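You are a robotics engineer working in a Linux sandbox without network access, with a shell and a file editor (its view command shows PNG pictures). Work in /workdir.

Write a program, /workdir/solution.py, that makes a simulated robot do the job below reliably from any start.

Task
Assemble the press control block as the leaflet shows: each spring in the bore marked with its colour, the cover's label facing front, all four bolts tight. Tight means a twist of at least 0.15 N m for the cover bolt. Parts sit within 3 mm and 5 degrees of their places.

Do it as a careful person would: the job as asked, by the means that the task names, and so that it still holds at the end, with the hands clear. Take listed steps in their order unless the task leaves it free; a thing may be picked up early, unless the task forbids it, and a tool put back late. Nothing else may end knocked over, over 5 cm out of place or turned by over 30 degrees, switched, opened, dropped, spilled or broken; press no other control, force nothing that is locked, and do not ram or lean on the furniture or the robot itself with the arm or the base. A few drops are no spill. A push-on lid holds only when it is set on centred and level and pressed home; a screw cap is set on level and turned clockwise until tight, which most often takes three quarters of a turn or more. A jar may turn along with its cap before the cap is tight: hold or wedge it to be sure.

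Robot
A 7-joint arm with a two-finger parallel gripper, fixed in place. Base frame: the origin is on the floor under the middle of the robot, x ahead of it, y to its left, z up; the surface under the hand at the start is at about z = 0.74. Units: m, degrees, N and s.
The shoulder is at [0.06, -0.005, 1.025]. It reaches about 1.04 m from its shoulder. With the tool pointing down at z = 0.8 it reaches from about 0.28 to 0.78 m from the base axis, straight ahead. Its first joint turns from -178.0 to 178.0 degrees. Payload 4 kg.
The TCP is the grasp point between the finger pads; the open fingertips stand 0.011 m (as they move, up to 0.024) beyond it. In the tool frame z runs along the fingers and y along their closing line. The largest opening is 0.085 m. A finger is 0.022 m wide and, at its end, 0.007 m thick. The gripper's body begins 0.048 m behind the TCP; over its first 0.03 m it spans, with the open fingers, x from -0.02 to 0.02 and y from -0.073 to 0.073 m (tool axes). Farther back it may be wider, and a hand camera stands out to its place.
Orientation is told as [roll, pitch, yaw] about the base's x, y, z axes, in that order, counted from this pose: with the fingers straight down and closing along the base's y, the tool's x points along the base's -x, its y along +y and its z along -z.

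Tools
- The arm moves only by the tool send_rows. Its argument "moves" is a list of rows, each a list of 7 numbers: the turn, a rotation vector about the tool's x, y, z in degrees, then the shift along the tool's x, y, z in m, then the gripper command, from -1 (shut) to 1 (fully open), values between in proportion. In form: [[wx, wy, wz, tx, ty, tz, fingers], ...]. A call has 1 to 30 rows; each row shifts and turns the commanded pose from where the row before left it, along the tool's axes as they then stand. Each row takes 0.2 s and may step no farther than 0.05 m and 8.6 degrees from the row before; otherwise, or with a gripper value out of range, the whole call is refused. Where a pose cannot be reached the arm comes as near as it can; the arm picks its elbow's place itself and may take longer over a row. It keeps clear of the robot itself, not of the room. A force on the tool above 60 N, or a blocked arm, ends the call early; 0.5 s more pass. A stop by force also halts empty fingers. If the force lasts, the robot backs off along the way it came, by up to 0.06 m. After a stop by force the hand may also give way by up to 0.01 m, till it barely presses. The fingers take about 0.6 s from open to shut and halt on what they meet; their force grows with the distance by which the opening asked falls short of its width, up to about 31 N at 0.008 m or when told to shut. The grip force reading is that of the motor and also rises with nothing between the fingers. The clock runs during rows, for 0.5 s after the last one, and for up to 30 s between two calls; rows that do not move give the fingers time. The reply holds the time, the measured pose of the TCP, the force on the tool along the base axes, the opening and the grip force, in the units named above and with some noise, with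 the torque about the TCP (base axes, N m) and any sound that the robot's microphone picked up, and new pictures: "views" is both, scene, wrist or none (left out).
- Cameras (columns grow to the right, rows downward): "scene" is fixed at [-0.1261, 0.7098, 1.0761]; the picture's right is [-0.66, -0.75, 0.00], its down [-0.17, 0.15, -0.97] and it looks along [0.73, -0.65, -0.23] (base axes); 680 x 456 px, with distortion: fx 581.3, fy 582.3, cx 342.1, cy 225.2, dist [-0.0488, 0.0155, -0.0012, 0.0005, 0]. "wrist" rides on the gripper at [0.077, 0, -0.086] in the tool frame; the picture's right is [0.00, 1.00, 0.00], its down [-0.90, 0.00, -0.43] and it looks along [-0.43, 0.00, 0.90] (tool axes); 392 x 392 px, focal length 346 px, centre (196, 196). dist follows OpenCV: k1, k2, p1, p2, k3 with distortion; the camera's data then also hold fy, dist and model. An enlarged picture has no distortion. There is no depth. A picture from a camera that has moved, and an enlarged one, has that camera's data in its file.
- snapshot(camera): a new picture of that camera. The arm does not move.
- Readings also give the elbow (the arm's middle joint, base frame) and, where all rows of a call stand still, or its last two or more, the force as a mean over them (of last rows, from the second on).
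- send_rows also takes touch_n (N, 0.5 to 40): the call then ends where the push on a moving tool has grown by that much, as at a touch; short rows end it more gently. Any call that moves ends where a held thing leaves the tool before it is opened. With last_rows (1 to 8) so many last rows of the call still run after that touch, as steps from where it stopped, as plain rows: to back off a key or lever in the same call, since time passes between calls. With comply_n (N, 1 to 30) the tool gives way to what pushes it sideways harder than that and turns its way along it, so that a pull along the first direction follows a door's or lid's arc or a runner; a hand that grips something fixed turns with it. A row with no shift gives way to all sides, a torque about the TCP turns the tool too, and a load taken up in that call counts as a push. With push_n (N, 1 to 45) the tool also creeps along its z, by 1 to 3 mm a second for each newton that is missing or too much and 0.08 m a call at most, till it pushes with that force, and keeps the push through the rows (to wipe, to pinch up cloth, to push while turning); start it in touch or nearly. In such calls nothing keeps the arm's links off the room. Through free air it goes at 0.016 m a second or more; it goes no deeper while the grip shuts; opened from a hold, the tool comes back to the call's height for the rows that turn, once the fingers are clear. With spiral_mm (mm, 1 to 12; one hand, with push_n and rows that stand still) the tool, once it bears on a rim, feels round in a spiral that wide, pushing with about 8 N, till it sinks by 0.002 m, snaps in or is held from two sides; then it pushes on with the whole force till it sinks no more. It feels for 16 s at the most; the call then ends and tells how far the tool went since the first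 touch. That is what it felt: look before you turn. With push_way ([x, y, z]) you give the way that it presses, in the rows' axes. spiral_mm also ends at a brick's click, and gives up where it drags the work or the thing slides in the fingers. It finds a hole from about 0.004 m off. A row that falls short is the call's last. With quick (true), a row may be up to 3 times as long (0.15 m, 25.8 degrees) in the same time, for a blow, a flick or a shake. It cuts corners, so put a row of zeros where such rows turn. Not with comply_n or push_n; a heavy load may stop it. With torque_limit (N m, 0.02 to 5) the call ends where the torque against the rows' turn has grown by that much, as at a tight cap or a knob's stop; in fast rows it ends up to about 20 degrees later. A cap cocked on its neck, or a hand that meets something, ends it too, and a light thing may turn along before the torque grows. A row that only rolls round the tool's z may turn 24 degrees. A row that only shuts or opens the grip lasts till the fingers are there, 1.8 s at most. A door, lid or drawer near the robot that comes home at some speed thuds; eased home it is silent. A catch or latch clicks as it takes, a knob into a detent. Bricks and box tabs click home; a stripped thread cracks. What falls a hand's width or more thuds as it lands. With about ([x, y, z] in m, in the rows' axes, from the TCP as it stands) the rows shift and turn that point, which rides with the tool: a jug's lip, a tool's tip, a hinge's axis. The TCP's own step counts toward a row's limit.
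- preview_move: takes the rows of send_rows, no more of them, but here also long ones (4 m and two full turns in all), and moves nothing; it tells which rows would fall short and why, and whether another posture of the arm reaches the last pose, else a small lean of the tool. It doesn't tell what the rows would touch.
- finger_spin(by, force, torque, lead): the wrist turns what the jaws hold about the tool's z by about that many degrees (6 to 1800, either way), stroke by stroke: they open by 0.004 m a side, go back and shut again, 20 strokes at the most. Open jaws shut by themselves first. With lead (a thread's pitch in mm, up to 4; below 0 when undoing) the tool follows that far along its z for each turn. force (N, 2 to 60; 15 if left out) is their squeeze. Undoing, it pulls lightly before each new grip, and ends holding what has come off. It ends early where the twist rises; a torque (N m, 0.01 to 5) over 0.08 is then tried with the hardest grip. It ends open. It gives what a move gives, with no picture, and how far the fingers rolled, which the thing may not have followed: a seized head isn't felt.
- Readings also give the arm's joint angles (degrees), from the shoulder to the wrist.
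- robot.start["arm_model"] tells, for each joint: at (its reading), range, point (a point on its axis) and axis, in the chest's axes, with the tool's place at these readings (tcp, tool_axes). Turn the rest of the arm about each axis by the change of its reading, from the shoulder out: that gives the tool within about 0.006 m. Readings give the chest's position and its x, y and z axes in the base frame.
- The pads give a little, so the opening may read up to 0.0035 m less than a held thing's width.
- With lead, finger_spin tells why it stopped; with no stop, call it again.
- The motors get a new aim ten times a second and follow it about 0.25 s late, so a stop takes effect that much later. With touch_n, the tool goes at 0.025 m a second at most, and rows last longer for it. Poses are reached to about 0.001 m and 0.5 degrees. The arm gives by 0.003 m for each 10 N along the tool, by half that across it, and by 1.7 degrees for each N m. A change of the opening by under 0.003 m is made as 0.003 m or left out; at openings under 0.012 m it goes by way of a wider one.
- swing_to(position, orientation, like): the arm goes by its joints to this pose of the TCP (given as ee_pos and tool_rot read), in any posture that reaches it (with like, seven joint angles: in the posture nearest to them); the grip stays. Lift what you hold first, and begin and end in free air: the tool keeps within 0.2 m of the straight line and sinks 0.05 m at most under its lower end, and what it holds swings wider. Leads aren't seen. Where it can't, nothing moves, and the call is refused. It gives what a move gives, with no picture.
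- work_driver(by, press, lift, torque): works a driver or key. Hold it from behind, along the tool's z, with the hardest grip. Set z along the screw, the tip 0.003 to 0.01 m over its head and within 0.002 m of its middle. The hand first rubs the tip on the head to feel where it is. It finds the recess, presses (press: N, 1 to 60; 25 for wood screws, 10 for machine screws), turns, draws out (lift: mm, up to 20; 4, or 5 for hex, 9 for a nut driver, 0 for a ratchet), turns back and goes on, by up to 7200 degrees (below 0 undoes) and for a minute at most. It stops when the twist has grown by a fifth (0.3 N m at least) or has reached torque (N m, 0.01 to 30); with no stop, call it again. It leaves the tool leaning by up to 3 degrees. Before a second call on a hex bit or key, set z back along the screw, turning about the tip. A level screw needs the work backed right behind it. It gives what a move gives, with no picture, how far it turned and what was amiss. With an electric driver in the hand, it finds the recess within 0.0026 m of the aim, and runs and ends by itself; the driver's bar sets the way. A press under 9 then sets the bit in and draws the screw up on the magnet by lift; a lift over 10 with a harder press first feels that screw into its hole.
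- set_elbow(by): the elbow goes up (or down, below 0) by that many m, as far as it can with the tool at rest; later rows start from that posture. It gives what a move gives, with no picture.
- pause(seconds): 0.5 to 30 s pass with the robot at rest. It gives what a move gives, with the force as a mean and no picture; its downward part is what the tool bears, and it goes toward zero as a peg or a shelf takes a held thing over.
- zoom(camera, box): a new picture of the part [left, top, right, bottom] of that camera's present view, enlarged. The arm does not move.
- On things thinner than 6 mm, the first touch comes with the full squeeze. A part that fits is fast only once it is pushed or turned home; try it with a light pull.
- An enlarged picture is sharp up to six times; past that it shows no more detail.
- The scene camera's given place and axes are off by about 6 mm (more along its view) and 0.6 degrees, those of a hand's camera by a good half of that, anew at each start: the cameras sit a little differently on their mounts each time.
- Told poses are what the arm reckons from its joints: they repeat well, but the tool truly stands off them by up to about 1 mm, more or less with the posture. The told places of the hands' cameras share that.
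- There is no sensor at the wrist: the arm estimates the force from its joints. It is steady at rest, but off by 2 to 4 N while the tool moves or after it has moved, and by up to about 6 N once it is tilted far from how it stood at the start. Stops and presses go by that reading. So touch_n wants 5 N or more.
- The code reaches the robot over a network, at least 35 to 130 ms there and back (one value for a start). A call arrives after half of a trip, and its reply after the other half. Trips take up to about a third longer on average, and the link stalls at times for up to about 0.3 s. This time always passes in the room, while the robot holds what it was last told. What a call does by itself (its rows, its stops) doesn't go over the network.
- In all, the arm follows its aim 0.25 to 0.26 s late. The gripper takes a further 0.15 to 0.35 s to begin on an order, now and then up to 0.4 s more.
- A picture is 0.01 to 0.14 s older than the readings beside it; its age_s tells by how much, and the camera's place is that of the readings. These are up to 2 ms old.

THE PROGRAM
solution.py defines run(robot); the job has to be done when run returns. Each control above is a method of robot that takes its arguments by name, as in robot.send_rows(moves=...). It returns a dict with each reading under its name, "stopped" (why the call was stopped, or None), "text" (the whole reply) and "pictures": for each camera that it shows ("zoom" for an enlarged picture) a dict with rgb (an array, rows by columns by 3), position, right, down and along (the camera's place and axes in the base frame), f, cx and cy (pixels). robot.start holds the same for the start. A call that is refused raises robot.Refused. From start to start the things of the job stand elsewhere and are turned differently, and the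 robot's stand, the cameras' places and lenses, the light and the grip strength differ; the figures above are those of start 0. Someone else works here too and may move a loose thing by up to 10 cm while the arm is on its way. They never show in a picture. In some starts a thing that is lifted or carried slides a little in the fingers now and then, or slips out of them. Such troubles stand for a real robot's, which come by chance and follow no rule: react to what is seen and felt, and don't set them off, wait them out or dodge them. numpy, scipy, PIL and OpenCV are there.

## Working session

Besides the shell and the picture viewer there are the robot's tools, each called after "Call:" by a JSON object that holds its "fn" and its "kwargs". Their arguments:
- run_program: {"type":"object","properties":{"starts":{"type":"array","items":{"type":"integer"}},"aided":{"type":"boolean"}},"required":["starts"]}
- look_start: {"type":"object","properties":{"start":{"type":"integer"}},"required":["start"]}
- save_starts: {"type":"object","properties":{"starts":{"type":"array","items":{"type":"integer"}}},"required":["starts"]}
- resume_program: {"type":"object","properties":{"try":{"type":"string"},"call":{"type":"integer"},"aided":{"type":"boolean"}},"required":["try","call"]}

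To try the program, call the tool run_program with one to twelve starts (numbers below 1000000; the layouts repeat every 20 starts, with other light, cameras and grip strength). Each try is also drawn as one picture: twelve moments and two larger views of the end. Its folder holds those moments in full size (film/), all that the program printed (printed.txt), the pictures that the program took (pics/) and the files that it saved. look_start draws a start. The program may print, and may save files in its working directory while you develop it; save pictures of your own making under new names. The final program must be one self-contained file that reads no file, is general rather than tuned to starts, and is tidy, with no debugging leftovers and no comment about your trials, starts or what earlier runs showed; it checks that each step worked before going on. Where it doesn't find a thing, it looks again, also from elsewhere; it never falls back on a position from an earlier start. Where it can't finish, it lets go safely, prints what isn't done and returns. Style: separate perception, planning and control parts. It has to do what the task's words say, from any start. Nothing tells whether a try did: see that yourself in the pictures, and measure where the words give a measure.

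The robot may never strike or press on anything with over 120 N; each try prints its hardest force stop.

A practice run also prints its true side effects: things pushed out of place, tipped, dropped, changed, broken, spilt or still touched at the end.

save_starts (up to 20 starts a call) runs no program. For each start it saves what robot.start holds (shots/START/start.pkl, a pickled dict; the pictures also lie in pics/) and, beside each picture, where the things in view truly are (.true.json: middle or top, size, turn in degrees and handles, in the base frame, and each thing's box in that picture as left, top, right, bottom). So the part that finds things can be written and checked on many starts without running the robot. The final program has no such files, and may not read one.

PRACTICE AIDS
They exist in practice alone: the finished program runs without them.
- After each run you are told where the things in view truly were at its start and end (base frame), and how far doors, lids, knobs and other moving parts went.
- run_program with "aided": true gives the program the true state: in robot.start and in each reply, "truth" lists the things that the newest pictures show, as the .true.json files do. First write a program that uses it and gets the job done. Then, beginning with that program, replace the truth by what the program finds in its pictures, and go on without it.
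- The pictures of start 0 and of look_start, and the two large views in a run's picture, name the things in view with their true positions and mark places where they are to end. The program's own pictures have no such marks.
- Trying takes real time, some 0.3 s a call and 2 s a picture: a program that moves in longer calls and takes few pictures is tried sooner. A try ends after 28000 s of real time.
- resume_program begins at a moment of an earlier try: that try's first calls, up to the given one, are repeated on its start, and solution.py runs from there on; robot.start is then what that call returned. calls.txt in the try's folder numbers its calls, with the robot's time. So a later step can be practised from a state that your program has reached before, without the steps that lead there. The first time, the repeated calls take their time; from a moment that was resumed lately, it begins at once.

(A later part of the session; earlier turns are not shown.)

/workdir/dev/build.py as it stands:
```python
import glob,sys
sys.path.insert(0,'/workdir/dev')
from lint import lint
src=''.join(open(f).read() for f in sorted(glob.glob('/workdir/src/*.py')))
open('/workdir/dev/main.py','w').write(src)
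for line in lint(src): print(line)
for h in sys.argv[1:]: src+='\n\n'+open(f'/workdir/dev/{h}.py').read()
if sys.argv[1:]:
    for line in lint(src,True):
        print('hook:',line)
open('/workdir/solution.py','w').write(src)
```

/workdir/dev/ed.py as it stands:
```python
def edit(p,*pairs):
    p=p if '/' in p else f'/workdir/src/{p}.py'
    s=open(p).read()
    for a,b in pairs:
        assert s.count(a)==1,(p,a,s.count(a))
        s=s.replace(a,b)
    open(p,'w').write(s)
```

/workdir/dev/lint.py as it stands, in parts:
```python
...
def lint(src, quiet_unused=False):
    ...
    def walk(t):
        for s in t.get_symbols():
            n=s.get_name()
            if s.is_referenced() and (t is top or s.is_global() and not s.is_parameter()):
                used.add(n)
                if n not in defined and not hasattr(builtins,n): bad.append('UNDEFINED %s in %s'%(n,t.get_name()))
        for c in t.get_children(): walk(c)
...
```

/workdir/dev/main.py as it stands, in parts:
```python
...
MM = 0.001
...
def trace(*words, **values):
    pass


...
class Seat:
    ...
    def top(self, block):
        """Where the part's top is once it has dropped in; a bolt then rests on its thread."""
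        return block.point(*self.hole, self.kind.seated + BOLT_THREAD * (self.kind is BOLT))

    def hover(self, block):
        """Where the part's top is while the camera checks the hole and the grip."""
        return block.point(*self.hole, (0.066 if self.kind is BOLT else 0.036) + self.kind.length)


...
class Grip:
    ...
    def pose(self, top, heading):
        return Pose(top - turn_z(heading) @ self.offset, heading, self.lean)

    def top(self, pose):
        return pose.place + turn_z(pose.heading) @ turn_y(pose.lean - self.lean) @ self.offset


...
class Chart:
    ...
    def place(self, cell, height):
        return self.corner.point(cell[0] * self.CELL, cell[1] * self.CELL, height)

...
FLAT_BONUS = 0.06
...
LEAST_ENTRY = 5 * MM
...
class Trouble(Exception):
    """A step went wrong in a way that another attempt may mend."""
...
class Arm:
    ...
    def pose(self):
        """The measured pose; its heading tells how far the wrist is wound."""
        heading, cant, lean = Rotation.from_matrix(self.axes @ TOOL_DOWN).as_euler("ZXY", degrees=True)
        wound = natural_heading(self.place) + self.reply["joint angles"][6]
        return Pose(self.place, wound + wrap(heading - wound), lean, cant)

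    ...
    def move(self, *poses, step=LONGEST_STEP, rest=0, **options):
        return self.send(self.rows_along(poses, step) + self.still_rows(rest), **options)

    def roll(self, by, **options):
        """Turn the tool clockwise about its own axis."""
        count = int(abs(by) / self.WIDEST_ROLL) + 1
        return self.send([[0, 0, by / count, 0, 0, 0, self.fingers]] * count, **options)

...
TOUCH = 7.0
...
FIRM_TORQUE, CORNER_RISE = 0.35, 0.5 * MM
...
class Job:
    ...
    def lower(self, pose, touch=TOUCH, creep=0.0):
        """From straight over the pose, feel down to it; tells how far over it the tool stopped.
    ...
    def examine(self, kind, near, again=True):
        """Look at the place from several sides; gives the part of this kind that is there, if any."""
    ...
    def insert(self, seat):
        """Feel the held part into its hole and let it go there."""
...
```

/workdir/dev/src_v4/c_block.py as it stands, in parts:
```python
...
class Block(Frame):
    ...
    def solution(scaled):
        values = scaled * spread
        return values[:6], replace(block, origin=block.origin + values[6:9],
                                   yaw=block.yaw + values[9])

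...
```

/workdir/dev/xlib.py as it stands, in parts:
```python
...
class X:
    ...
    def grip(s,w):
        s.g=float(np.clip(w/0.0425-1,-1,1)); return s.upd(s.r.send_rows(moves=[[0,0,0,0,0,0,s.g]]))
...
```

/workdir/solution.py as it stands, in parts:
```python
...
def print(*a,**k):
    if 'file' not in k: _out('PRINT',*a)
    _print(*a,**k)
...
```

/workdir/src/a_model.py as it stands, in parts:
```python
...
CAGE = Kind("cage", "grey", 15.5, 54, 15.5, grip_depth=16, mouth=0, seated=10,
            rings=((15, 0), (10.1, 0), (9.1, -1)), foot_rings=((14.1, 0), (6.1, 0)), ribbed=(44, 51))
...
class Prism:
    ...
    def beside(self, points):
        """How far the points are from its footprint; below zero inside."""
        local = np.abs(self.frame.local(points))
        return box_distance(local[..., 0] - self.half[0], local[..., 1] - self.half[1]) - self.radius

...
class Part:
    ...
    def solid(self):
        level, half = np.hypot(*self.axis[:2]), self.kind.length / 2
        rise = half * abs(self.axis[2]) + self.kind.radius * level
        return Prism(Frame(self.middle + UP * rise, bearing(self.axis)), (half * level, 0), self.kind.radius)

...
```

```bash
cd /workdir; cat > /tmp/e.py <<'E'
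import sys; sys.path.insert(0,'dev')
from ed import edit
edit('e_stray',('''    faint = kind is CAGE and bench.block.solid.beside(part.middle) < 0    # its grooves break its streaks
    return part if best > (0.32 if faint else 0.42) * max(in_view, 0.7) else None
''','''    return part if best > 0.42 * max(in_view, 0.7) else None
'''),('''        if score + FLAT_BONUS > best:
            best, part = score + FLAT_BONUS, flat
''','''        faint = kind is CAGE and level > table + 0.04   # on the block, its grooves break its streaks
        score += FLAT_BONUS * (2.5 if faint else 1)
        if score > best:
            best, part = score, flat
'''))
edit('i_job',('''        return self.examine(kind, part.middle, again=False) if off_centre and again else part
''','''        return off_centre and again and self.examine(kind, part.middle, again=False) or part
'''))
E
python3 /tmp/e.py; python3 dev/build.py h_debug h_loose h_cfg h_inject | head; cat src/h_arm.py; grep -n "def levels" -A12 src/a_model.py
```

```text
# ======================================================================================
# Control
# ======================================================================================

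class Trouble(Exception):
    """A step went wrong in a way that another attempt may mend."""


class Dropped(Trouble):
    """The held thing has left the fingers."""


class Arm:
    """Moves the tool along poses, works the gripper and takes pictures."""

    LONGEST_STEP, WIDEST_TURN, WIDEST_ROLL, MOST_ROWS = 0.047, 7.5, 23.5, 30
    FINEST_PIXEL, ELBOW_DRIFT = 0.18 * MM, 0.12

    def __init__(self, robot):
        self.robot = robot
        self.optics = Optics()
        self.bias = np.zeros(3)
        self.note(robot.start)
        self.fingers = self.finger_command(self.opening)

    def call(self, control, **arguments):
        try:
            return getattr(self.robot, control)(**arguments)
        except self.robot.Refused as refusal:
            raise Trouble(f"{control} was refused: {refusal}") from None

    def note(self, reply):
        self.reply = reply
        self.opening = reply["grip_width"]
        self.place = reply["ee_pos"] + self.bias
        self.axes = Rotation.from_euler("xyz", reply["tool_rot"], degrees=True).as_matrix() @ TOOL_DOWN

    @property
    def pose(self):
        """The measured pose; its heading tells how far the wrist is wound."""
        heading, cant, lean = Rotation.from_matrix(self.axes @ TOOL_DOWN).as_euler("ZXY", degrees=True)
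        wound = natural_heading(self.place) + self.reply["joint angles"][6]
        return Pose(self.place, wound + wrap(heading - wound), lean, cant)

    @staticmethod
    def finger_command(opening):
        return float(np.clip(2 * opening / FULL_OPENING - 1, -1, 1))

    def still_rows(self, count):
        return [[0, 0, 0, 0, 0, 0, self.fingers]] * count

    def rows_along(self, poses, step):
        """Rows from the measured pose through the poses, so that no error builds up."""
        rows, start, place, axes = [], self.pose, self.place, self.axes
        for goal in poses:
            turn = np.linalg.norm(goal.angles - start.angles)
            count = int(max(np.linalg.norm(goal.place - start.place) / step,
                            turn / self.WIDEST_TURN)) + 1
            for share in np.arange(1, count + 1) / count:
                pose = start.toward(goal, share)
                turn = Rotation.from_matrix(axes.T @ pose.axes).as_rotvec(degrees=True)
                rows.append([*turn.tolist(), *((pose.place - place) @ axes).tolist(), self.fingers])
                place, axes = pose.place, pose.axes
            start = goal
        return rows

    def send(self, rows, **options):
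        """Run the rows; tells whether a touch that was asked for ended them."""
        for first in range(0, len(rows), self.MOST_ROWS):
            self.note(self.call("send_rows", moves=rows[first:first + self.MOST_ROWS], **options))
            stop = self.reply["stopped"]
            if stop and "left the tool" in stop:
                raise Dropped("it slipped out of the fingers")
            if stop and ("as was asked" in stop or "torque" in stop):
                return True
            if stop:
                raise Trouble(stop)
        return False

    def move(self, *poses, step=LONGEST_STEP, rest=0, **options):
        return self.send(self.rows_along(poses, step) + self.still_rows(rest), **options)

    def roll(self, by, **options):
        """Turn the tool clockwise about its own axis."""
        count = int(abs(by) / self.WIDEST_ROLL) + 1
        return self.send([[0, 0, by / count, 0, 0, 0, self.fingers]] * count, **options)

    def error_to(self, pose):
        """How far the fingertips are from where the pose has them."""
        turn = Rotation.from_matrix(self.axes.T @ pose.axes).magnitude()
        return max(np.linalg.norm(self.place - pose.place), 0.05 * turn)

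    def settle(self, pose, tolerance=0.35 * MM):
        """Correct what the last move left over."""
        for _ in range(3):
            if self.error_to(pose) < tolerance:
                return
            self.move(pose, rest=1)
        if self.error_to(pose) > tolerance + 1.5 * MM:
            trace("short", goal=pose.place, h=pose.heading, l=pose.lean, at=self.place, q=self.reply["joint angles"])
            raise Trouble("the arm falls short of its pose")

    def open_to(self, opening):
        self.fingers = self.finger_command(opening)
        self.send(self.still_rows(1))

    def grasp(self, width, play):
        """Shut the fingers; tells whether they hold something of that width, or up to `play` less."""
        self.open_to(0)
        if self.opening > width + 1.5 * MM:
            self.send(self.still_rows(3))
        return -play - 2.5 * MM < self.opening - width < 2.5 * MM

    def raise_elbow(self):
        """Bring the elbow back up if it has drifted to the side."""
        _, normal = wrist_of(self.pose)
        if abs((self.reply["elbow"] - SHOULDER) @ normal) > self.ELBOW_DRIFT:
            q = self.reply["joint angles"]
            self.note(self.call("set_elbow", by=0.3))
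            trace("elbow", q=q, to=self.reply["joint angles"])

    @property
    def twisted(self):
        """Whether the shoulder or the wrist has swung round from the usual posture."""
        swing, pitch, _, _, twist, bend, _ = self.reply["joint angles"]
        return pitch < 0 or bend < 0 or abs(twist) > 120 or abs(swing - bearing(wrist_of(self.pose)[0])) > 90

    def untwist(self):
        """In free air: go back to the usual posture."""
        if self.twisted:
            trace("swing", q=self.reply["joint angles"])
            pose = self.pose
            roll = float(np.clip(pose.heading - natural_heading(pose.place), -170, 170))
            self.note(self.call("swing_to", position=list(self.reply["ee_pos"]),
                                orientation=list(self.reply["tool_rot"]),
                                like=[bearing(wrist_of(pose)[0]), 25, 0, 85, 0, 70, roll]))
            trace("swung", q=self.reply["joint angles"])

    def view_of(self, picture):
        """The picture as a view. Its camera's place also shows how far the arm's readings are off."""
        view = View(picture, self.opening, self.optics)
        self.bias = self.bias + 0.25 * np.clip(view.tool_place - self.place, -MM, MM)
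        self.note(self.reply)
        return view

    def look(self):
        return self.view_of(self.call("snapshot", camera="wrist")["pictures"]["wrist"])

    def look_closely(self, points, margin):
        """An enlarged picture that holds the points and `margin` around them."""
        mount = self.optics.mount
        seen = ((np.atleast_2d(points) - self.place) @ self.axes - CAMERA_PLACE) @ CAMERA_AXES
        seen = (seen - mount[:3]) @ Rotation.from_rotvec(mount[3:]).as_matrix()
        camera = self.robot.start["pictures"]["wrist"]
        pixels = (camera["cx"], camera["cy"]) + camera["f"] * seen[:, :2] / seen[:, 2:]
        size = len(camera["rgb"])
        scale = camera["f"] / seen[:, 2].min()
        half = np.ptp(pixels, axis=0).max() / 2 + scale * margin + 0.02 * camera["f"]
        half = float(np.clip(half, min(scale * self.FINEST_PIXEL, 1) * size / 2, size / 2))
        x, y = np.clip((pixels.min(axis=0) + pixels.max(axis=0)) / 2, half, size - half).tolist()
        reply = self.call("zoom", camera="wrist", box=[x - half, y - half, x + half, y + half])
        return self.view_of(reply["pictures"]["zoom"])
```

```bash
cd /workdir; sed -n 1,44p src/a_model.py; sed -n 100,188p src/a_model.py; sed -n 221,370p src/a_model.py
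```

```text
"""Assemble the press control block: cages, poppets, springs, orifice, dowels, cover and bolts.

The file has five sections: the parts' drawings, perception, planning, control and the job.
Lengths are in metres and angles in degrees; positions are in the robot's base frame.
"""
from contextlib import suppress
from dataclasses import dataclass, field, fields, replace
from functools import cached_property, lru_cache
from itertools import islice, permutations, product

import cv2
import numpy as np
from scipy.optimize import least_squares
from scipy.spatial.transform import Rotation

# ======================================================================================
# The parts' drawings
# ======================================================================================

MM = 0.001
UP = np.array([0.0, 0.0, 1.0])
NOMINAL_TABLE = 0.74

# The block's frame lies in the middle of its top: x from its front to its back, y to the left.
BLOCK_SIZE = np.array([84, 200, 56]) * MM
BORE_PITCH = 56 * MM
MARK_X = -34.5 * MM
MARK_RADIUS = 6.5 * MM
ORIFICE_HOLE = (16 * MM, -28 * MM)
DOWEL_HOLES = ((16 * MM, 28 * MM), (-16 * MM, -28 * MM))
BOLT_HOLES = tuple((x * MM, y * MM) for x, y in ((18, 82), (-18, -82), (-18, 82), (18, -82)))
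COLOURS = ("green", "red", "blue")

# The cover's frame is laid like the block's, so its label faces along -x.
COVER_SIZE = np.array([56, 184, 32]) * MM
COVER_HOLE_RADIUS = 4.5 * MM
POCKET_RADIUS = 16.3 * MM   # in its underside, over each bore

# What else stands on the table: the hex key in its stand, two racks and the leaflet.
HANDLE_RADIUS, HANDLE_HEIGHT = 8 * MM, 76 * MM
STAND_SIZE = np.array([37, 41, 34]) * MM
RACK_SIZES = np.array([(37, 281, 18.5), (31, 297, 24.5)]) * MM
LEAFLET_WIDTH, LEAFLET_HEIGHT, LEAFLET_DEPTH, LEAFLET_TILT = 0.42, 0.27, 0.2, 26.0



def unit(v):
    return v / np.linalg.norm(v, axis=-1, keepdims=True)


def wrap(angle):
    return (angle + 180.0) % 360.0 - 180.0


def turn_z(angle):
    c, s = np.cos(np.radians(angle)), np.sin(np.radians(angle))
    return np.array([[c, -s, 0.0], [s, c, 0.0], [0.0, 0.0, 1.0]])


def turn_y(angle):
    c, s = np.cos(np.radians(angle)), np.sin(np.radians(angle))
    return np.array([[c, 0.0, s], [0.0, 1.0, 0.0], [-s, 0.0, c]])


def turn_x(angle):
    c, s = np.cos(np.radians(angle)), np.sin(np.radians(angle))
    return np.array([[1.0, 0.0, 0.0], [0.0, c, -s], [0.0, s, c]])


def bearing(v):
    return float(np.degrees(np.arctan2(v[1], v[0])))


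def flat_distance(p, q):
    return float(np.hypot(p[0] - q[0], p[1] - q[1]))


def box_distance(u, v):
    """The signed distance from a right-angled corner, given those from its two faces."""
    return np.sqrt(np.maximum(u, 0) ** 2 + np.maximum(v, 0) ** 2) + np.minimum(np.maximum(u, v), 0)


@dataclass
class Frame:
    """A level frame: its origin and its turn about the vertical."""
    origin: np.ndarray
    yaw: float

    @property
    def axes(self):
        return turn_z(self.yaw)

    def point(self, x, y, z=0.0):
        return self.origin + self.axes @ (x, y, z)

    def local(self, points):
        return (points - self.origin) @ self.axes


@dataclass
class Slant(Frame):
    """A frame that is also pitched about its x, and then rolled about its y."""
    pitch: float = 0.0
    roll: float = 0.0

    @property
    def axes(self):
        return turn_z(self.yaw) @ turn_x(self.pitch) @ turn_y(self.roll)


@dataclass
class Prism:
    """An upright box with rounded sides; its frame lies in the middle of its top."""
    frame: Frame
    half: tuple = (0.0, 0.0)
    radius: float = 0.0

    def beside(self, points):
        """How far the points are from its footprint; below zero inside."""
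        local = np.abs(self.frame.local(points))
        return box_distance(local[..., 0] - self.half[0], local[..., 1] - self.half[1]) - self.radius

    def distance(self, points):
        return box_distance(self.beside(points), self.frame.local(points)[..., 2])

    def corners(self, floor, margin=0.0):
        ways = arc(1, count=16).points
        rim = np.sign(ways) * (*self.half, 0) + 1.02 * (self.radius + margin) * ways
        rim = self.frame.origin + rim @ self.frame.axes.T
        return np.vstack([rim + UP * margin, rim + UP * (floor - self.frame.origin[2])])


@dataclass

    @property
    def middle(self):
        return self.top - self.axis * self.kind.length / 2

    @property
    def lowest(self):
        kind = self.kind
        depths = np.array([0, kind.grip_depth - 1e-6, kind.length])
        return np.min(self.top[2] - depths * self.axis[2] - kind.radius_at(depths) * np.hypot(*self.axis[:2]))

    @property
    def solid(self):
        level, half = np.hypot(*self.axis[:2]), self.kind.length / 2
        rise = half * abs(self.axis[2]) + self.kind.radius * level
        return Prism(Frame(self.middle + UP * rise, bearing(self.axis)), (half * level, 0), self.kind.radius)

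    @property
    def spheres(self):
        """Spheres that fill it, as rows of x, y, z and radius."""
        kind = self.kind
        depths = np.linspace(kind.radius, kind.length - kind.foot_radius, 4)
        return np.c_[self.top - np.outer(depths, self.axis), kind.radius_at(depths)]

    @property
    def skin(self):
        """Points all over its flank."""
        kind, depths = self.kind, np.linspace(0, self.kind.length, 28)[:, None, None]
        around = arc(1, count=16).points @ (turn_z(bearing(self.axis)) @ turn_y(self.tilt)).T
        return (self.top - depths * self.axis + kind.radius_at(depths) * around).reshape(-1, 3)

    def reversed(self):
        return Part(self.kind, self.top - self.axis * self.kind.length, -self.axis)

    def resting(self, level):
        """The same part, raised or lowered until it touches that level."""
        return replace(self, top=self.top + UP * (level - self.lowest))


def among(part, parts):
    """Whether one of the parts is of the same kind and at the same place."""
    return any(other.kind is part.kind and flat_distance(other.middle, part.middle) < 4 * MM
               for other in parts)


@dataclass(frozen=True)
class Seat:
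    """A place for a part: a hole in the block's frame, or the cover's hole over it."""
    kind: Kind
    hole: tuple
    name: str

    def top(self, block):
        """Where the part's top is once it has dropped in; a bolt then rests on its thread."""
        return block.point(*self.hole, self.kind.seated + BOLT_THREAD * (self.kind is BOLT))

    def hover(self, block):
        """Where the part's top is while the camera checks the hole and the grip."""
        return block.point(*self.hole, (0.066 if self.kind is BOLT else 0.036) + self.kind.length)


def cover_section(frame):
    """The width and the height of the cover as it lies: on a broad face, or on its side."""
    on_its_side = abs(frame.axes[2, 0]) > 0.85
    return COVER_SIZE[[2, 0] if on_its_side else [0, 2]]


def cover_solid(frame):
    return Prism(frame, tuple(COVER_SIZE[:2] / 2))


def standing_box(frame, size, table):
    """A box of that size that stands on the table under the frame."""
    return Prism(Frame(np.r_[frame.origin[:2], table + size[2]], frame.yaw), tuple(size[:2] / 2))


TOOL_DOWN = np.diag([-1.0, 1.0, -1.0])
CAMERA_PLACE = np.array([0.0768, 0.0, -0.086])
CAMERA_ALONG = unit(np.array([-0.4293, 0.0, 0.9031]))
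CAMERA_AXES = np.array([(0, 1, 0), np.cross(CAMERA_ALONG, (0, 1, 0)), CAMERA_ALONG]).T
FULL_OPENING = 0.085


def fingertip(opening):
    """How far the fingertips stand beyond the TCP."""
    return float(np.interp(opening, [0, 0.02, 0.04, 0.06, 0.085],
                           [0.024, 0.0235, 0.0215, 0.018, 0.011]))


def finger_boxes(opening):
    """Boxes around the finger on the tool's +y side, as their lowest and highest corners."""
    pad, tip = opening / 2, fingertip(opening)
    return [((-0.011, pad, tip - 0.038), (0.011, pad + 0.0075, tip)),
            ((-0.008, pad + 0.0075, tip - 0.038), (0.008, pad + 0.0135, tip - 0.007)),
            ((-0.016, pad, tip - 0.056), (0.016, pad + 0.03, tip - 0.038))]


def finger_corners(opening, margin=1.5 * MM):
    """The corners of the boxes around both fingers and their knuckles, in the tool's frame."""
    knuckle = (-0.018, opening / 2, -0.06), (0.018, 0.075, fingertip(opening) - 0.05)
    return [np.array(list(product(*zip(np.subtract(low, margin), np.add(high, margin))))) * side
            for low, high in [*finger_boxes(opening), knuckle] for side in ((1, 1, 1), (1, -1, 1))]


@dataclass
class Pose:
    """A tool pose. A positive lean lifts the camera over the TCP; a cant tilts the closing line."""
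    place: np.ndarray
    heading: float
    lean: float = 0.0
    cant: float = 0.0

    @property
    def angles(self):
        return np.array([self.heading, self.lean, self.cant])

    @property
    def axes(self):
        return turn_z(self.heading) @ turn_x(self.cant) @ turn_y(self.lean) @ TOOL_DOWN

    def moved(self, by):
        return replace(self, place=self.place + by)

    def at_height(self, z):
        return replace(self, place=np.array([self.place[0], self.place[1], z]))

    def toward(self, other, share):
        return Pose(self.place + share * (other.place - self.place),
                    *self.angles + share * (other.angles - self.angles))

    def turned_about(self, point, **angles):
        """The pose with other angles that has the same point of the hand at that point."""
        pose = replace(self, **angles)
        return replace(pose, place=point + pose.axes @ ((self.place - point) @ self.axes))


@dataclass
class Grip:
    """How a thing sits in the hand: the lean at which it is upright, and where its top then is
    from the TCP, in level axes turned by the tool's heading."""
    lean: float
    offset: np.ndarray

    def pose(self, top, heading):
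        return Pose(top - turn_z(heading) @ self.offset, heading, self.lean)

    def top(self, pose):
        return pose.place + turn_z(pose.heading) @ turn_y(pose.lean - self.lean) @ self.offset
```

```bash
cd /workdir; cp -r src dev/src_v5; cat dev/build.py; cat > /tmp/e.py <<'E'
import sys; sys.path.insert(0,'dev')
from ed import edit
edit('i_job',('''            self.arm.move(grip.pose(np.r_[top[:2], entering + 0.011], heading), rest=1)
            short = self.lower(grip.pose(top, heading), creep=0.011 + LEAST_ENTRY)
            entry = entering - grip.top(self.arm.pose)[2]
            trace("insert", short=short / MM, entry=entry / MM, force=self.arm.reply["ft_force"])
''','''            if self.arm.move(grip.pose(np.r_[top[:2], entering + 0.011], heading), touch_n=2 * TOUCH):
                self.arm.move(grip.pose(seat.hover(self.bench.block), heading))
                raise Trouble("something lies over its hole")
            self.lower(grip.pose(top, heading), creep=0.011 + LEAST_ENTRY)
            entry = entering - grip.top(self.arm.pose)[2]
            trace("insert", entry=entry / MM, force=self.arm.reply["ft_force"])
'''),('''        short = self.lower(pose)
        trace("set down", short=short / MM)
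''','''        self.lower(pose)
        trace("set down", short=(self.arm.place[2] - pose.place[2]) / MM)
'''),('''        resisted = self.arm.roll(by, torque_limit=FIRM_TORQUE)
        turned = pose.heading - self.arm.pose.heading
''','''        self.arm.roll(by, torque_limit=FIRM_TORQUE)
'''),('''trace("stroke", resisted, turned=turned,''','''trace("stroke", turned=pose.heading - self.arm.pose.heading - 60,'''))
edit('h_arm',('''            q = self.reply["joint angles"]
''',''),('trace("elbow", q=q, to=','trace("elbow", to='))
E
python3 /tmp/e.py; cat dev/lint.py
```

```text
import glob,sys
sys.path.insert(0,'/workdir/dev')
from lint import lint
src=''.join(open(f).read() for f in sorted(glob.glob('/workdir/src/*.py')))
open('/workdir/dev/main.py','w').write(src)
for line in lint(src): print(line)
for h in sys.argv[1:]: src+='\n\n'+open(f'/workdir/dev/{h}.py').read()
if sys.argv[1:]:
    for line in lint(src,True):
        print('hook:',line)
open('/workdir/solution.py','w').write(src)
"""undefined / unused names, long lines"""
import ast, builtins, symtable, sys, re
def lint(src, quiet_unused=False):
    tree=ast.parse(src); top=symtable.symtable(src,'m','exec')
    defined={s.get_name() for s in top.get_symbols() if s.is_assigned() or s.is_imported() or s.is_namespace()}
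    used=set(); bad=[]
    def walk(t):
        for s in t.get_symbols():
            n=s.get_name()
            if s.is_referenced() and (t is top or s.is_global() and not s.is_parameter()):
                used.add(n)
                if n not in defined and not hasattr(builtins,n): bad.append('UNDEFINED %s in %s'%(n,t.get_name()))
        for c in t.get_children(): walk(c)
    def alls(t):
        for c in t.get_children():
            yield c; yield from alls(c)
    walk(top)
    if not quiet_unused:
        for f in ast.walk(tree):
            if isinstance(f,ast.FunctionDef) and f.name!='trace':
                loads={n.id for n in ast.walk(f) if isinstance(n,ast.Name) and isinstance(n.ctx,ast.Load)}
                stores={n.id for n in ast.walk(f) if isinstance(n,ast.Name) and isinstance(n.ctx,ast.Store)}|{a.arg for a in f.args.args}
                bad+=['unused local %s in %s'%(n,f.name) for n in stores-loads-{'_','self'}]
        bad+=['unused global '+n for n in sorted(defined-used-{'run'})]
        attrs={n.attr for n in ast.walk(tree) if isinstance(n,ast.Attribute) and isinstance(n.ctx,ast.Load)}
        names={n.id for n in ast.walk(tree) if isinstance(n,ast.Name) and isinstance(n.ctx,ast.Load)}
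        for c in ast.walk(tree):
            if isinstance(c,ast.ClassDef):
                for f in c.body:
                    if isinstance(f,ast.FunctionDef) and not f.name.startswith('__') and f.name not in attrs: bad.append('unused method %s.%s'%(c.name,f.name))
    # self.X / self.arm.X exist?
    members={}
    for c in ast.walk(tree):
        if isinstance(c,ast.ClassDef):
            m=set()
            for n in ast.walk(c):
                if isinstance(n,ast.FunctionDef): m.add(n.name)
                if isinstance(n,ast.Attribute) and isinstance(n.ctx,ast.Store): m.add(n.attr)
            for n in c.body:
                for x in ast.walk(n):
                    if isinstance(x,ast.Name) and isinstance(x.ctx,ast.Store): m.add(x.id)
            members[c.name]=m
    for c in tree.body:
        if isinstance(c,ast.ClassDef):
            own=set(members[c.name])
            for b in c.bases: own|=members.get(getattr(b,'id',''),set())
            for n in ast.walk(c):
                if isinstance(n,ast.Attribute):
                    v=n.value
                    if isinstance(v,ast.Name) and v.id=='self' and n.attr not in own: bad.append('UNDEFINED self.%s in %s'%(n.attr,c.name))
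                    if isinstance(v,ast.Attribute) and v.attr in('arm','bench') and n.attr not in members[v.attr.capitalize()]: bad.append('UNDEFINED %s.%s'%(v.attr,n.attr))
    return bad
if __name__=='__main__':
    s=open(sys.argv[1]).read()
    print('\n'.join(lint(s)))
    print('long lines:',[(i+1,len(l)) for i,l in enumerate(s.split('\n')) if len(l)>110 and 'trace(' not in l])
```

```bash
cd /workdir; cat > dev/final.py <<'E'
"""Build the final solution.py: no traces."""
import glob,sys,ast,re
sys.path.insert(0,'/workdir/dev')
from lint import lint
src=''.join(open(f).read() for f in sorted(glob.glob('/workdir/src/*.py')))
lines=src.split('\n'); drop=set()
for n in ast.walk(ast.parse(src)):
    if isinstance(n,ast.Expr) and isinstance(n.value,ast.Call) and getattr(n.value.func,'id','')=='trace' or isinstance(n,ast.FunctionDef) and n.name=='trace':
        drop|=set(range(n.lineno-1,n.end_lineno))
src='\n'.join(l for i,l in enumerate(lines) if i not in drop)
src=re.sub(r'\n{4,}','\n\n\n',src).rstrip('\n')+'\n'
assert 'trace' not in src
for line in lint(src): print(line)
for i,l in enumerate(src.split('\n')):
    if len(l)>110: print('long',i+1,len(l),l.strip()[:90])
out=sys.argv[1] if sys.argv[1:] else '/workdir/solution.py'
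open(out,'w').write(src); print(len(src.split('\n')),'lines')
E
python3 dev/final.py dev/clean.py; cat src/c_block.py src/d_survey.py; sed -n 1,130p src/b_view.py
```

```text
long 1301 112 in_view = silhouette_scores(views, [np.maximum(*pair)[..., None] * np.float32((1, 0, 0)) f
long 1461 113 link = np.linspace((opening / 2 + 0.0255, fingertip(opening) - 0.051), (0.06, fingertip(op
long 1907 112 place = (ahead, y[between].min() + width / 2, z[held].mean() + beyond - fingertip(width - 
long 1910 115 yield cost, Grasp(Pose(part.middle + axes @ place, heading, lean), width, spheres, play=pl
long 1956 114 for _, grasp, lean, end in sorted(options, key=lambda option: option[0] + 60 * barred(benc
long 2527 112 pose = grip.pose(bench.cover_seat.origin + turn_z(beside.heading) @ nudge - UP * MM, besid
2632 lines
# ---- The block and the camera's mount ----

@dataclass
class Block(Frame):
    """The block's frame, with the place along it of each colour's bore."""
    bore_y: dict

    @property
    def table(self):
        return float(self.origin[2] - BLOCK_SIZE[2])

    @property
    def solid(self):
        return Prism(self, tuple(BLOCK_SIZE[:2] / 2))

    def mark(self, colour):
        return self.point(MARK_X, self.bore_y[colour])


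def find_marks(view, level, tolerance):
    """The round colour marks that could lie at this height, as (colour, place)."""
    marks = []
    for colour in COLOURS:
        mask = (view.shade(colour) * view.clear > 0.35).astype(np.uint8)
        for rim in cv2.findContours(mask, cv2.RETR_EXTERNAL, cv2.CHAIN_APPROX_NONE)[0]:
            rim = rim[:, 0]
            if len(rim) < 8 or rim.min() < 1 or rim.max() > len(mask) - 2:
                continue
            points = view.on_level(rim, level)
            moments = cv2.moments((points[:, :2] - points[0, :2]).astype(np.float32) / MM)
            if moments["m00"] <= 0:
                continue
            place = points[0] + np.array([moments["m10"], moments["m01"], 0]) / moments["m00"] * MM
            pixel = view.pixel_size(place)
            radii = np.linalg.norm(points - place, axis=1) + pixel / 2
            if (abs(radii.mean() - MARK_RADIUS) < tolerance * MARK_RADIUS + pixel / 2
                    and radii.std() < 0.06 * MARK_RADIUS + 0.3 * pixel):
                marks.append((colour, place))
    return marks


def find_block(view, level):
    """The block, from its three marks in a row and the bores behind them; None if unseen."""
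    marks = find_marks(view, level, tolerance=0.4)
    for first, middle, last in permutations(marks, 3):
        span = first[1] - last[1]
        if (len({first[0], middle[0], last[0]}) < 3
                or abs(np.linalg.norm(span) / (2 * BORE_PITCH) - 1) > 0.12
                or np.linalg.norm(last[1] + span / 2 - middle[1]) > 3 * MM):
            continue
        yaw = wrap(bearing(span) - 90)
        block = Block(middle[1] - turn_z(yaw) @ (MARK_X, 0, 0), yaw,
                      {first[0]: BORE_PITCH, middle[0]: 0.0, last[0]: -BORE_PITCH})
        behind, before = (np.array([block.point(MARK_X + x, y) for y in np.linspace(-0.09, 0.09, 30)
                                    for x in side * np.array([0.012, 0.02, 0.05, 0.065])])
                          for side in (1, -1))
        table = view.shade("table")
        if view.sample(table, behind).mean() < 0.25 < view.sample(table, before).mean():
            return block
    return None


def sight_marks(view, block, reach):
    """Where the view shows the block's marks, if within `reach` of their places."""
    return {colour: locate(view, arc(MARK_RADIUS), place, MM)[0]
            for colour, place in find_marks(view, block.origin[2], tolerance=0.2)
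            if flat_distance(place, block.mark(colour)) < reach}


def calibrate(views, block):
    """The camera's mount and the block's frame that agree with all sightings of the marks."""
    sightings = [(view, colour, view.project(place)) for view in views
                 for colour, place in sight_marks(view, block, reach=0.03).items()]
    if len({id(view) for view, _, _ in sightings}) < 0.7 * len(views):
        return None
    spread = np.array([5 * MM] * 3 + [0.008] * 3 + [0.03] * 3 + [5.0])

    def solution(scaled):
        values = scaled * spread
        return values[:6], replace(block, origin=block.origin + values[6:9],
                                   yaw=block.yaw + values[9])

    def misfit(scaled):
        mount, placed = solution(scaled)
        for view in views:
            view.set_mount(mount)
        gaps = [(view.project(placed.mark(colour)) - pixel) * view.pixel_size(placed.mark(colour))
                for view, colour, pixel in sightings]
        return np.r_[np.ravel(gaps) / (0.3 * MM), scaled]

    fit = least_squares(misfit, np.zeros(10), loss="soft_l1", f_scale=2.0)
    if np.median(np.abs(fit.fun[:-10])) > 2.5:
        return None
    return solution(fit.x)


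# ---- The survey of the bench ----

@dataclass
class Bench:
    """What stands on the table, and what has been put into the block."""
    block: Block
    leaflet: Leaflet = None
    cover: Frame = None
    racks: list = field(default_factory=list)
    key: list = field(default_factory=list)
    parts: list = field(default_factory=list)
    free: list = field(default_factory=list)
    filled: list = field(default_factory=list)
    covered: bool = False
    blocked: list = field(default_factory=list)

    @property
    def cover_seat(self):
        return Frame(self.block.point(0, 0, COVER_SIZE[2]), self.block.yaw)

    def missing(self):
        """The kinds of which there are too few, on the table and in the block together."""
        kinds = [part.kind for part in self.all_parts()]
        return [kind for kind, count in PARTS_LIST.items() if kinds.count(kind) < count]

    def bodies(self):
        """The block and the cover."""
        cover = self.cover_seat if self.covered else self.cover
        return [self.block.solid] + ([cover_solid(cover)] if cover else [])

    def all_parts(self):
        return self.parts + [Part(seat.kind, seat.top(self.block)) for seat in self.filled]

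    def small_things(self):
        return self.key + [part.solid for part in self.all_parts()]

    def solids(self):
        return self.bodies() + self.racks + self.small_things() + [self.leaflet] * bool(self.leaflet)

    def footprints(self):
        """What covers the table widely: the block, the cover, the leaflet and all behind it."""
        return self.bodies() + ([self.leaflet.footprint] if self.leaflet else [])

    def levels(self, kind, place):
        """The heights on which a part may rest at that place."""
        table = self.block.table
        tops = [solid.frame.origin[2] for solid in self.bodies() + self.racks if solid.beside(place) < 0.01]
        in_rack = kind.raised and any(rack.beside(place) < -8 * MM for rack in self.racks)
        by_its_head = [top + kind.grip_depth - kind.length for top in tops if kind is BOLT]
        return [table, *tops, *[table + kind.raised] * bool(in_rack),
                *(level for level in by_its_head if level > table)]

    def lookalikes(self, kind, level):
        """The known things that could be taken for a part of this kind that rests at that level."""
        if kind.look == "grey":
            return self.solids()
        beside = [body for body in self.bodies() if body.frame.origin[2] > level + MM]
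        marks = [Prism(Frame(self.block.mark(colour), 0), radius=MARK_RADIUS)
                 for colour in COLOURS if colour == kind.look]
        parts = [part.solid for part in self.all_parts() if kind.look in (part.kind.look, "dark")]
        return beside + marks + parts + self.key + [self.leaflet] * bool(self.leaflet)


def disc(radius):
    """A round filter kernel with a radius in cells."""
    ticks = np.arange(-np.ceil(radius), np.ceil(radius) + 1)
    return np.clip(radius + 0.5 - np.hypot(*np.meshgrid(ticks, ticks)), 0, 1).astype(np.float32)


class Chart:
    """Lays views over one another on level planes. A thing is sharp only at its own height."""

    HALF, CELL = np.array([0.4, 0.64]), 1.5 * MM

    def __init__(self, views, block):
        self.views = views
        self.table = block.table
        self.corner = Frame(block.point(*-self.HALF, -BLOCK_SIZE[2]), block.yaw)
        self.size = tuple(int(cells) for cells in 2 * self.HALF / self.CELL)
        self.clear = [view.clear for view in views]
        self.bare = self.mean("table", 0, unseen=0.5)
        self.clear = [view.clear * self.over_table(view) for view in views]

    def over_table(self, view):
        """One where the view looks at the table's top or at what stands on it."""
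        bare = cv2.erode((self.bare > 0.9).astype(np.uint8), np.ones((7, 7), np.uint8))
        rim = max(cv2.findContours(bare, cv2.RETR_EXTERNAL, cv2.CHAIN_APPROX_SIMPLE)[0],
                  key=cv2.contourArea)
        beyond = np.ones_like(view.clear)
        view.blot(beyond, np.array([self.place(cell, 0) for cell in cv2.convexHull(rim)[:, 0]]))
        return 1 - beyond

    def place(self, cell, height):
        return self.corner.point(cell[0] * self.CELL, cell[1] * self.CELL, height)

    def lay(self, view, image, height):
        lens = np.array([[view.focal, 0, view.centre[0] - 0.5],
                         [0, view.focal, view.centre[1] - 0.5], [0, 0, 1]])
        plane = np.c_[turn_z(self.corner.yaw)[:, :2] * self.CELL,
                      self.place((0, 0), height) - view.place]
        return cv2.warpPerspective(image, lens @ view.axes.T @ plane, self.size,
                                   flags=cv2.INTER_LINEAR | cv2.WARP_INVERSE_MAP)

    def sums(self, look, height, hiding=()):
        """The summed look at that height, and how many views see each cell past `hiding`."""
        total, count = 0, 0
        for view, clear in zip(self.views, self.clear):
            clear = clear.copy()
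            for solid in hiding:
                view.blot(clear, solid.corners(self.table, 2 * MM))
            total += self.lay(view, view.shade(look) * clear, height)
            count += self.lay(view, clear, height)
        return total, count

    def mean(self, look, height, unseen=0.0):
        total, count = self.sums(look, height)
        return np.where(count > 0.5, total / np.maximum(count, 0.5), unseen).astype(np.float32)

    def erase(self, image, solid, margin):
        """Clear the solid's footprint from the chart."""
        cells = self.corner.local(solid.corners(self.table, margin))[:, :2] / self.CELL
        cv2.fillConvexPoly(image, cv2.convexHull(cells.round().astype(np.int32)), 0)

    def boxes(self, mask, height, narrowest):
        """The upright boxes around the mask's patches, each with its longer side along y."""
        kernel = (disc(narrowest / 2 / self.CELL) > 0.5).astype(np.uint8)
        mask = cv2.morphologyEx(mask.astype(np.uint8), cv2.MORPH_OPEN, kernel)
        for rim in cv2.findContours(mask, cv2.RETR_EXTERNAL, cv2.CHAIN_APPROX_SIMPLE)[0]:
            middle, (across, along), angle = cv2.minAreaRect(rim)
            if across > along:
                across, along, angle = along, across, angle + 90
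            yield Prism(Frame(self.place(middle, height), self.corner.yaw + angle),
                        ((across + 1) * self.CELL / 2, (along + 1) * self.CELL / 2))

    def spots(self, look, height, radius, hiding):
        """How much each cell looks like the middle of a round top of that radius."""
        total, count = self.sums(look, height, hiding)
        inner, outer = disc(radius / self.CELL), disc((radius + 5 * MM) / self.CELL)
        gap = disc((radius + 1.5 * MM) / self.CELL)
        ring = outer - np.pad(gap, (len(outer) - len(gap)) // 2)
        within, around = (cv2.filter2D(total, -1, kernel) / np.maximum(
            cv2.filter2D(count, -1, kernel), 0.9 * kernel.sum()) for kernel in (inner, ring))
        return (within - around) * (cv2.filter2D(count, -1, ring) > 0.8 * ring.sum())


def find_leaflet(chart):
    """The leaflet, from the straight foot of the large patch, other than blue, that hides the table."""
    cell = 4 * chart.CELL
    hidden = np.maximum(1 - chart.bare - chart.mean("blue", 0), 0)
    hidden = cv2.resize(hidden, None, fx=0.25, fy=0.25, interpolation=cv2.INTER_AREA)
    width, best = round(LEAFLET_WIDTH / cell), (0.55, None)
    pattern = np.zeros((width + 9 - width % 2, 27), np.float32)
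    pattern[:, 11:13] = -1 / (2 * width)
    pattern[:, 13:] = -0.3 / (14 * 8)
    pattern[4:-4, 13:] = 1 / (14 * width)
    for angle in np.arange(-45, 45, 0.5):
        turn = cv2.getRotationMatrix2D((hidden.shape[1] / 2, hidden.shape[0] / 2), angle, 1)
        turned = cv2.warpAffine(hidden, turn, hidden.shape[::-1], borderValue=0.5)
        _, score, _, foot = cv2.minMaxLoc(cv2.filter2D(turned, -1, pattern))
        if score > best[0]:
            foot = cv2.invertAffineTransform(turn) @ (foot[0] - 0.5, foot[1], 1)
            best = score, Leaflet(Frame(chart.place(4 * foot + 1.5, 0), chart.corner.yaw + angle))
    return best[1]


def cover_outline():
    x, y = COVER_SIZE[:2] / 2
    corners = [(-x, -y, 0), (x, -y, 0), (x, y, 0), (-x, y, 0)]
    return joined([arc(COVER_HOLE_RADIUS, (*hole, 0), count=20) for hole in BOLT_HOLES]
                  + [line(corners[i - 1], corners[i], (30, 12)[i % 2]) for i in range(4)])


def label_evidence(views, cover):
    """Above zero if the label is on the frame's front, below zero if it is on its back."""
    evidence = 0.0
    for view, side in product(views, (1, -1)):
        middle, flanks = (np.array([cover.point(-side * COVER_SIZE[0] / 2, y * MM, z * MM)
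                                    for y in places for z in (-13, -16, -19)])
                          for places in (range(-30, 31, 4), (-72, -64, -56, 56, 64, 72)))
        facing = unit(view.place - middle.mean(axis=0)) @ turn_z(cover.yaw) @ (-side, 0, 0)
        red = view.relative[..., 0].copy()
        if (facing > 0.15 and view.sample(view.clear, np.vstack([middle, flanks])).mean() > 0.95
                and view.sample(view.shade("blue"), flanks).mean() > 0.4):
            paler = np.log(view.sample(red, middle).mean() / np.median(view.sample(red, flanks)))
            evidence += side * facing * np.clip(2.5 * (paler - 0.6), -1, 1)
    return evidence


def blue_rim(view, near):
    """Pixels on the rim of the blue patch at those places, where the view shows what is beside it."""
    blue = cv2.morphologyEx((view.shade("blue") > 0.3).astype(np.uint8), cv2.MORPH_OPEN, np.ones((5, 5)))
    rims = [rim[::4, 0] for rim in cv2.findContours(blue, cv2.RETR_EXTERNAL, cv2.CHAIN_APPROX_NONE)[0]
            if any(cv2.pointPolygonTest(rim, pixel, False) > 0 for pixel in view.project(near).tolist())]
    pixels = np.vstack([np.empty((0, 2)), *rims])
    clear = cv2.erode(view.clear, np.ones((5, 5)), borderValue=0)
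    return pixels[clear[tuple(pixels.astype(int).T[::-1])] > 0]


def beyond_hull(pixels, corners):
    """How far the pixels lie outside of the corners' convex hull; below zero inside."""
    hull = corners[cv2.convexHull(corners.astype(np.float32), returnPoints=False)[:, 0]]
    normals = unit(np.roll(hull, -1, axis=0) - hull)[:, ::-1] * (1, -1)
    return np.max(pixels @ normals.T - np.sum(hull * normals, axis=1), axis=1)


def fit_cover_body(chart, rough):
    """The frame, level or not, in which the cover has the blue patch's silhouette in all views."""
    spine = np.array([rough.point(0, y) for y in np.linspace(-0.06, 0.06, 5)])
    rims = [(view, rim) for view in chart.views if len(rim := blue_rim(view, spine))]
    box = np.array(list(product((-0.5, 0.5), repeat=3))) * COVER_SIZE
    spread = np.array([0.01, 0.01, 0.01, 5, 5, 10])

    def body(scaled):
        return Slant(scaled[:3] * spread[:3], *scaled[3:] * spread[3:])

    def misfit(scaled):
        corners = body(scaled).origin + box @ body(scaled).axes.T
        gaps = [beyond_hull(rim, view.project(corners)) + 0.5 for view, rim in rims]
        sunk = np.maximum(chart.table - corners[:, 2], 0)
        return np.concatenate(gaps + [5 * sunk / MM, scaled[4:]])

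    guesses = [(*rough.origin[:2], chart.table + height, rough.yaw, pitch, roll) for height, pitch, roll in
               ((0.016, 0, 0), (0.045, 15, 0), (0.045, -15, 0), (0.03, 0, 30), (0.03, 0, -30),
                (0.028, 0, 90), (0.09, 0, 0))]
    fit = min((least_squares(misfit, guess / spread, loss="cauchy", f_scale=1.5, max_nfev=40)
               for guess in guesses), key=lambda fit: fit.cost)
    trace("body", cost=fit.cost, at=body(fit.x).origin * 1000, angles=fit.x[3:] * spread[3:])
    return replace(body(fit.x), origin=body(fit.x).point(0, 0, COVER_SIZE[2] / 2))


def blue_slabs(chart, bench, height):
    """The long blue patches at that height, with what a label leaves out of them filled in."""
    blue = chart.mean("blue", height)
    if bench.leaflet:
        chart.erase(blue, bench.leaflet.footprint, 0.0)
    blue = cv2.morphologyEx(cv2.blur(blue, (3, 3)), cv2.MORPH_CLOSE, np.ones((15, 15), np.uint8))
    return [box for box in chart.boxes(blue > 0.5, height, narrowest=0.018) if box.half[1] > 0.06]


def find_cover(chart, bench):
    """The cover's frame. If it lies flat on the table, its label is most likely on the front."""
    boxes = blue_slabs(chart, bench, COVER_SIZE[2]) or blue_slabs(chart, bench, COVER_SIZE[0])
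    if not boxes:
        return None
    cover = fit_cover_body(chart, max(boxes, key=lambda box: box.half[0]).frame)
    flat = Frame(np.r_[cover.origin[:2], chart.table + COVER_SIZE[2]], cover.yaw)
    if cover.origin[2] > flat.origin[2] + 8 * MM or abs(cover.pitch) > 3.5 or abs(cover.roll) > 13:
        return cover
    return replace(flat, yaw=wrap(flat.yaw + 180 * (label_evidence(chart.views, flat) < 0)))


def find_racks(chart, bench):
    height = RACK_SIZES[:, 2].mean()
    white = chart.mean("white", height)
    for solid in bench.footprints():
        chart.erase(white, solid, 8 * MM)
    white = cv2.morphologyEx(white, cv2.MORPH_CLOSE, np.ones((13, 13), np.uint8))
    racks = []
    for box in chart.boxes(white > 0.6, height, narrowest=0.027):
        if box.half[0] < 0.035 and box.half[1] > 0.1:
            size = min(RACK_SIZES, key=lambda size: abs(size[1] - 2 * box.half[1]))
            if abs(size[1] - 2 * box.half[1]) > 7 * MM:
                size = np.r_[2 * np.array(box.half), RACK_SIZES[:, 2].max()]
            racks.append(standing_box(box.frame, size, chart.table))
    return racks


def find_key(chart, bench):
    """The key's red handle and its stand."""
    red = chart.mean("red", HANDLE_HEIGHT)
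    for solid in bench.footprints():
        chart.erase(red, solid, 4 * MM)
    return [solid for handle in chart.boxes(red > 0.7, HANDLE_HEIGHT + HANDLE_RADIUS, narrowest=0.008)
            if handle.half[1] > 0.022 for solid in
            (replace(handle, radius=MM), standing_box(handle.frame, STAND_SIZE, chart.table))]


def find_parts(chart, bench):
    """The round parts that stand on the table or in a rack, the likeliest first."""
    tall = [solid for solid in (bench.block.solid, bench.leaflet) if solid]
    scores = {}
    for kind, height, weight in [(CAGE, 54, 1.15), (POPPET, 54, 1.0), (DOWEL, 30, 1.0),
                                 (ORIFICE, 24, 1.4), (BOLT, 58, 1.35),
                                 *((spring, 35, 1.3) for spring in SPRINGS.values())]:
        hiding = tall + bench.racks * (kind.look == "grey")
        scores[kind] = weight * chart.spots(kind.look, height * MM, kind.radius, hiding)
        for solid in bench.footprints() + bench.key + bench.racks * (not kind.raised):
            chart.erase(scores[kind], solid, 0.6 * kind.radius)
    parts = []
    while True:
        kind = max(scores, key=lambda kind: scores[kind].max())
        _, best, _, cell = cv2.minMaxLoc(scores[kind])
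        if best < 0.45:
            return parts
        place = chart.place(cell, kind.length)
        racked = any(rack.beside(place) < -10 * MM for rack in bench.racks)
        part = Part(kind, place + UP * kind.raised * racked)
        real = racked or kind is not BOLT
        for other in scores if real else [kind]:
            chart.erase(scores[other], part.solid, other.radius)
        if real:
            parts.append(part)


def find_free_spots(chart):
    """Places on the table with bare table all round, each with that patch's radius."""
    room = cv2.distanceTransform((chart.bare > 0.6).astype(np.uint8), cv2.DIST_L2, 5) * chart.CELL
    return [(chart.place((x, y), 0), room[y, x]) for x in range(0, chart.size[0], 16)
            for y in range(0, chart.size[1], 16) if room[y, x] > 0.035]


def survey_bench(chart, known):
    """The bench with everything that the chart shows around the block."""
    bench = replace(known, leaflet=find_leaflet(chart) or known.leaflet, cover=None)
    if not bench.covered:
        bench.cover = find_cover(chart, bench)
    racks = find_racks(chart, bench)
    bench.racks = racks if len(racks) >= len(known.racks) else known.racks
    bench.key = find_key(chart, bench) or known.key
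    bench.parts = find_parts(chart, bench)
    bench.free = find_free_spots(chart)
    return bench


# ======================================================================================
# Perception
# ======================================================================================

# Hues are told against the table's, as the logarithms of red and of blue over green.
GREY = np.array([0.24, 0.09])
PAINTS = {"green": (-0.72, -0.42), "red": (1.46, 0.0), "blue": (-0.26, 0.82), "brass": (0.6, -0.7)}


@dataclass
class Optics:
    """What is learnt about the hand camera: its mount's error and how it shows the table."""
    mount: np.ndarray = field(default_factory=lambda: np.zeros(6))
    table_rgb: np.ndarray = field(default_factory=lambda: np.array([130.0, 160.0, 134.0]))


def table_colour(view):
    """The table's colour in the view; None if it shows too little of the table."""
    red, green, blue = cv2.split(cv2.GaussianBlur(view.rgb, (0, 0), 2))
    table = (green > 1.06 * red) & (green > 1.04 * blue) & (green > 60)
    return np.median(view.rgb[table], axis=0) if table.mean() > 0.1 else None


class View:
    """A picture of the hand camera, with the error of the camera's mount taken out."""

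    def __init__(self, picture, opening, optics):
        self.table_rgb = optics.table_rgb
        self.shades = {}
        self.rgb = picture["rgb"].astype(np.float32)
        self.focal = float(picture["f"])
        self.centre = np.array([picture["cx"], picture["cy"]], float)
        self.opening = opening
        told = np.array([picture["right"], picture["down"], picture["along"]], float).T
        self.told_axes = Rotation.from_matrix(told).as_matrix()
        self.told_place = np.array(picture["position"], float)
        self.tool_axes = self.told_axes @ CAMERA_AXES.T
        self.tool_place = self.told_place - self.tool_axes @ CAMERA_PLACE
        self.set_mount(optics.mount)

    def set_mount(self, mount):
        self.place = self.told_place + self.told_axes @ mount[:3]
        self.axes = self.told_axes @ Rotation.from_rotvec(mount[3:]).as_matrix()

    def project(self, points):
        seen = (points - self.place) @ self.axes
        return self.centre - 0.5 + self.focal * seen[..., :2] / np.maximum(seen[..., 2:], 1e-3)

    def on_level(self, pixels, z):
        """Where the pixels' rays meet the level plane at height z."""
        slope = (np.asarray(pixels, float) + 0.5 - self.centre) / self.focal
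        rays = slope @ self.axes[:, :2].T + self.axes[:, 2]
        return self.place + rays * ((z - self.place[2]) / np.minimum(rays[..., 2:], -1e-3))

    def pixel_size(self, point):
        return float((point - self.place) @ self.axes[:, 2]) / self.focal

    def pick(self, image, pixels):
        """The image's values at the pixels; zero outside of it."""
        flat = pixels.reshape(-1, 2).astype(np.float32)
        count = len(flat)
        grid = np.resize(flat, (count // 1024 + 1, 1024, 2))
        values = cv2.remap(image, grid, None, cv2.INTER_LINEAR, borderValue=0)
        return values.reshape(-1, *image.shape[2:])[:count].reshape(
            *pixels.shape[:-1], *image.shape[2:])

    def sample(self, image, points):
        return self.pick(image, self.project(points))

    def blot(self, mask, corners):
        """Clear from the mask what a convex body with these corners covers."""
        if np.min((corners - self.place) @ self.axes[:, 2]) > 0.01:
            cv2.fillConvexPoly(mask, cv2.convexHull(self.project(corners).round().astype(np.int32)), 0)

    @cached_property
    def clear(self):
        """One where the fingers don't hide the room."""
        mask = np.ones(self.rgb.shape[:2], np.float32)
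        for corners in finger_corners(self.opening):
            self.blot(mask, self.tool_place + corners @ self.tool_axes.T)
        return mask

    @cached_property
    def gradients(self):
        smooth = cv2.GaussianBlur(np.sqrt(self.rgb + 8), (0, 0), 1.1)
        return [cv2.Sobel(smooth, cv2.CV_32F, *order, scale=1 / 8) for order in ((1, 0), (0, 1))]

    def edge_strength(self, pixels, normals):
        """How sharply the picture changes across the normals at the pixels."""
        along_x, along_y = (self.pick(image, pixels) for image in self.gradients)
        across = along_x * normals[..., :1] + along_y * normals[..., 1:]
        beside = along_x * normals[..., 1:] - along_y * normals[..., :1]
        return np.maximum(np.linalg.norm(across, axis=-1) - np.linalg.norm(beside, axis=-1), 0)

    @cached_property
    def relative(self):
        """Red, green and blue as shares of the table's."""
        return ((cv2.GaussianBlur(self.rgb, (0, 0), 0.6) + 6) / (self.table_rgb + 6)).astype(np.float32)

    @cached_property
    def hue(self):
        return np.log(self.relative[..., ::2] / self.relative[..., 1:2])

    def paint(self, colour):
        way = np.subtract(PAINTS[colour], (0, 0) if colour == "green" else GREY)
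        seen = self.hue - (PAINTS[colour] - way)
        share = seen @ way / (way @ way)
        aside = np.abs(seen @ (way[1], -way[0])) / (way @ way)
        return 2.5 * (share - np.maximum(aside - 0.15, 0) - 0.25)

    def shade(self, look):
        """From zero to one: how much each pixel shows of a paint, grey, white, dark or the table."""
        if look not in self.shades:
            if look in PAINTS:
                amount = self.paint(look)
            elif look == "grey":
                amount = 1.5 * self.hue[..., 0] / GREY[0] - 0.25
            elif look == "white":
                amount = np.minimum(self.shade("grey"), 4 * (self.relative[..., 0] - 0.9))
            elif look == "dark":
                amount = np.minimum(2 * self.shade("grey"), 2.5 * (0.85 - self.relative.max(axis=-1)))
            else:
                amount = np.linalg.norm(self.hue - (-0.02, 0), axis=-1) < 0.14
            self.shades[look] = np.clip(amount, 0, 1).astype(np.float32)
        return self.shades[look]


# ---- Fitting outlines to edges ----

FAINT_EDGE = 0.12
```

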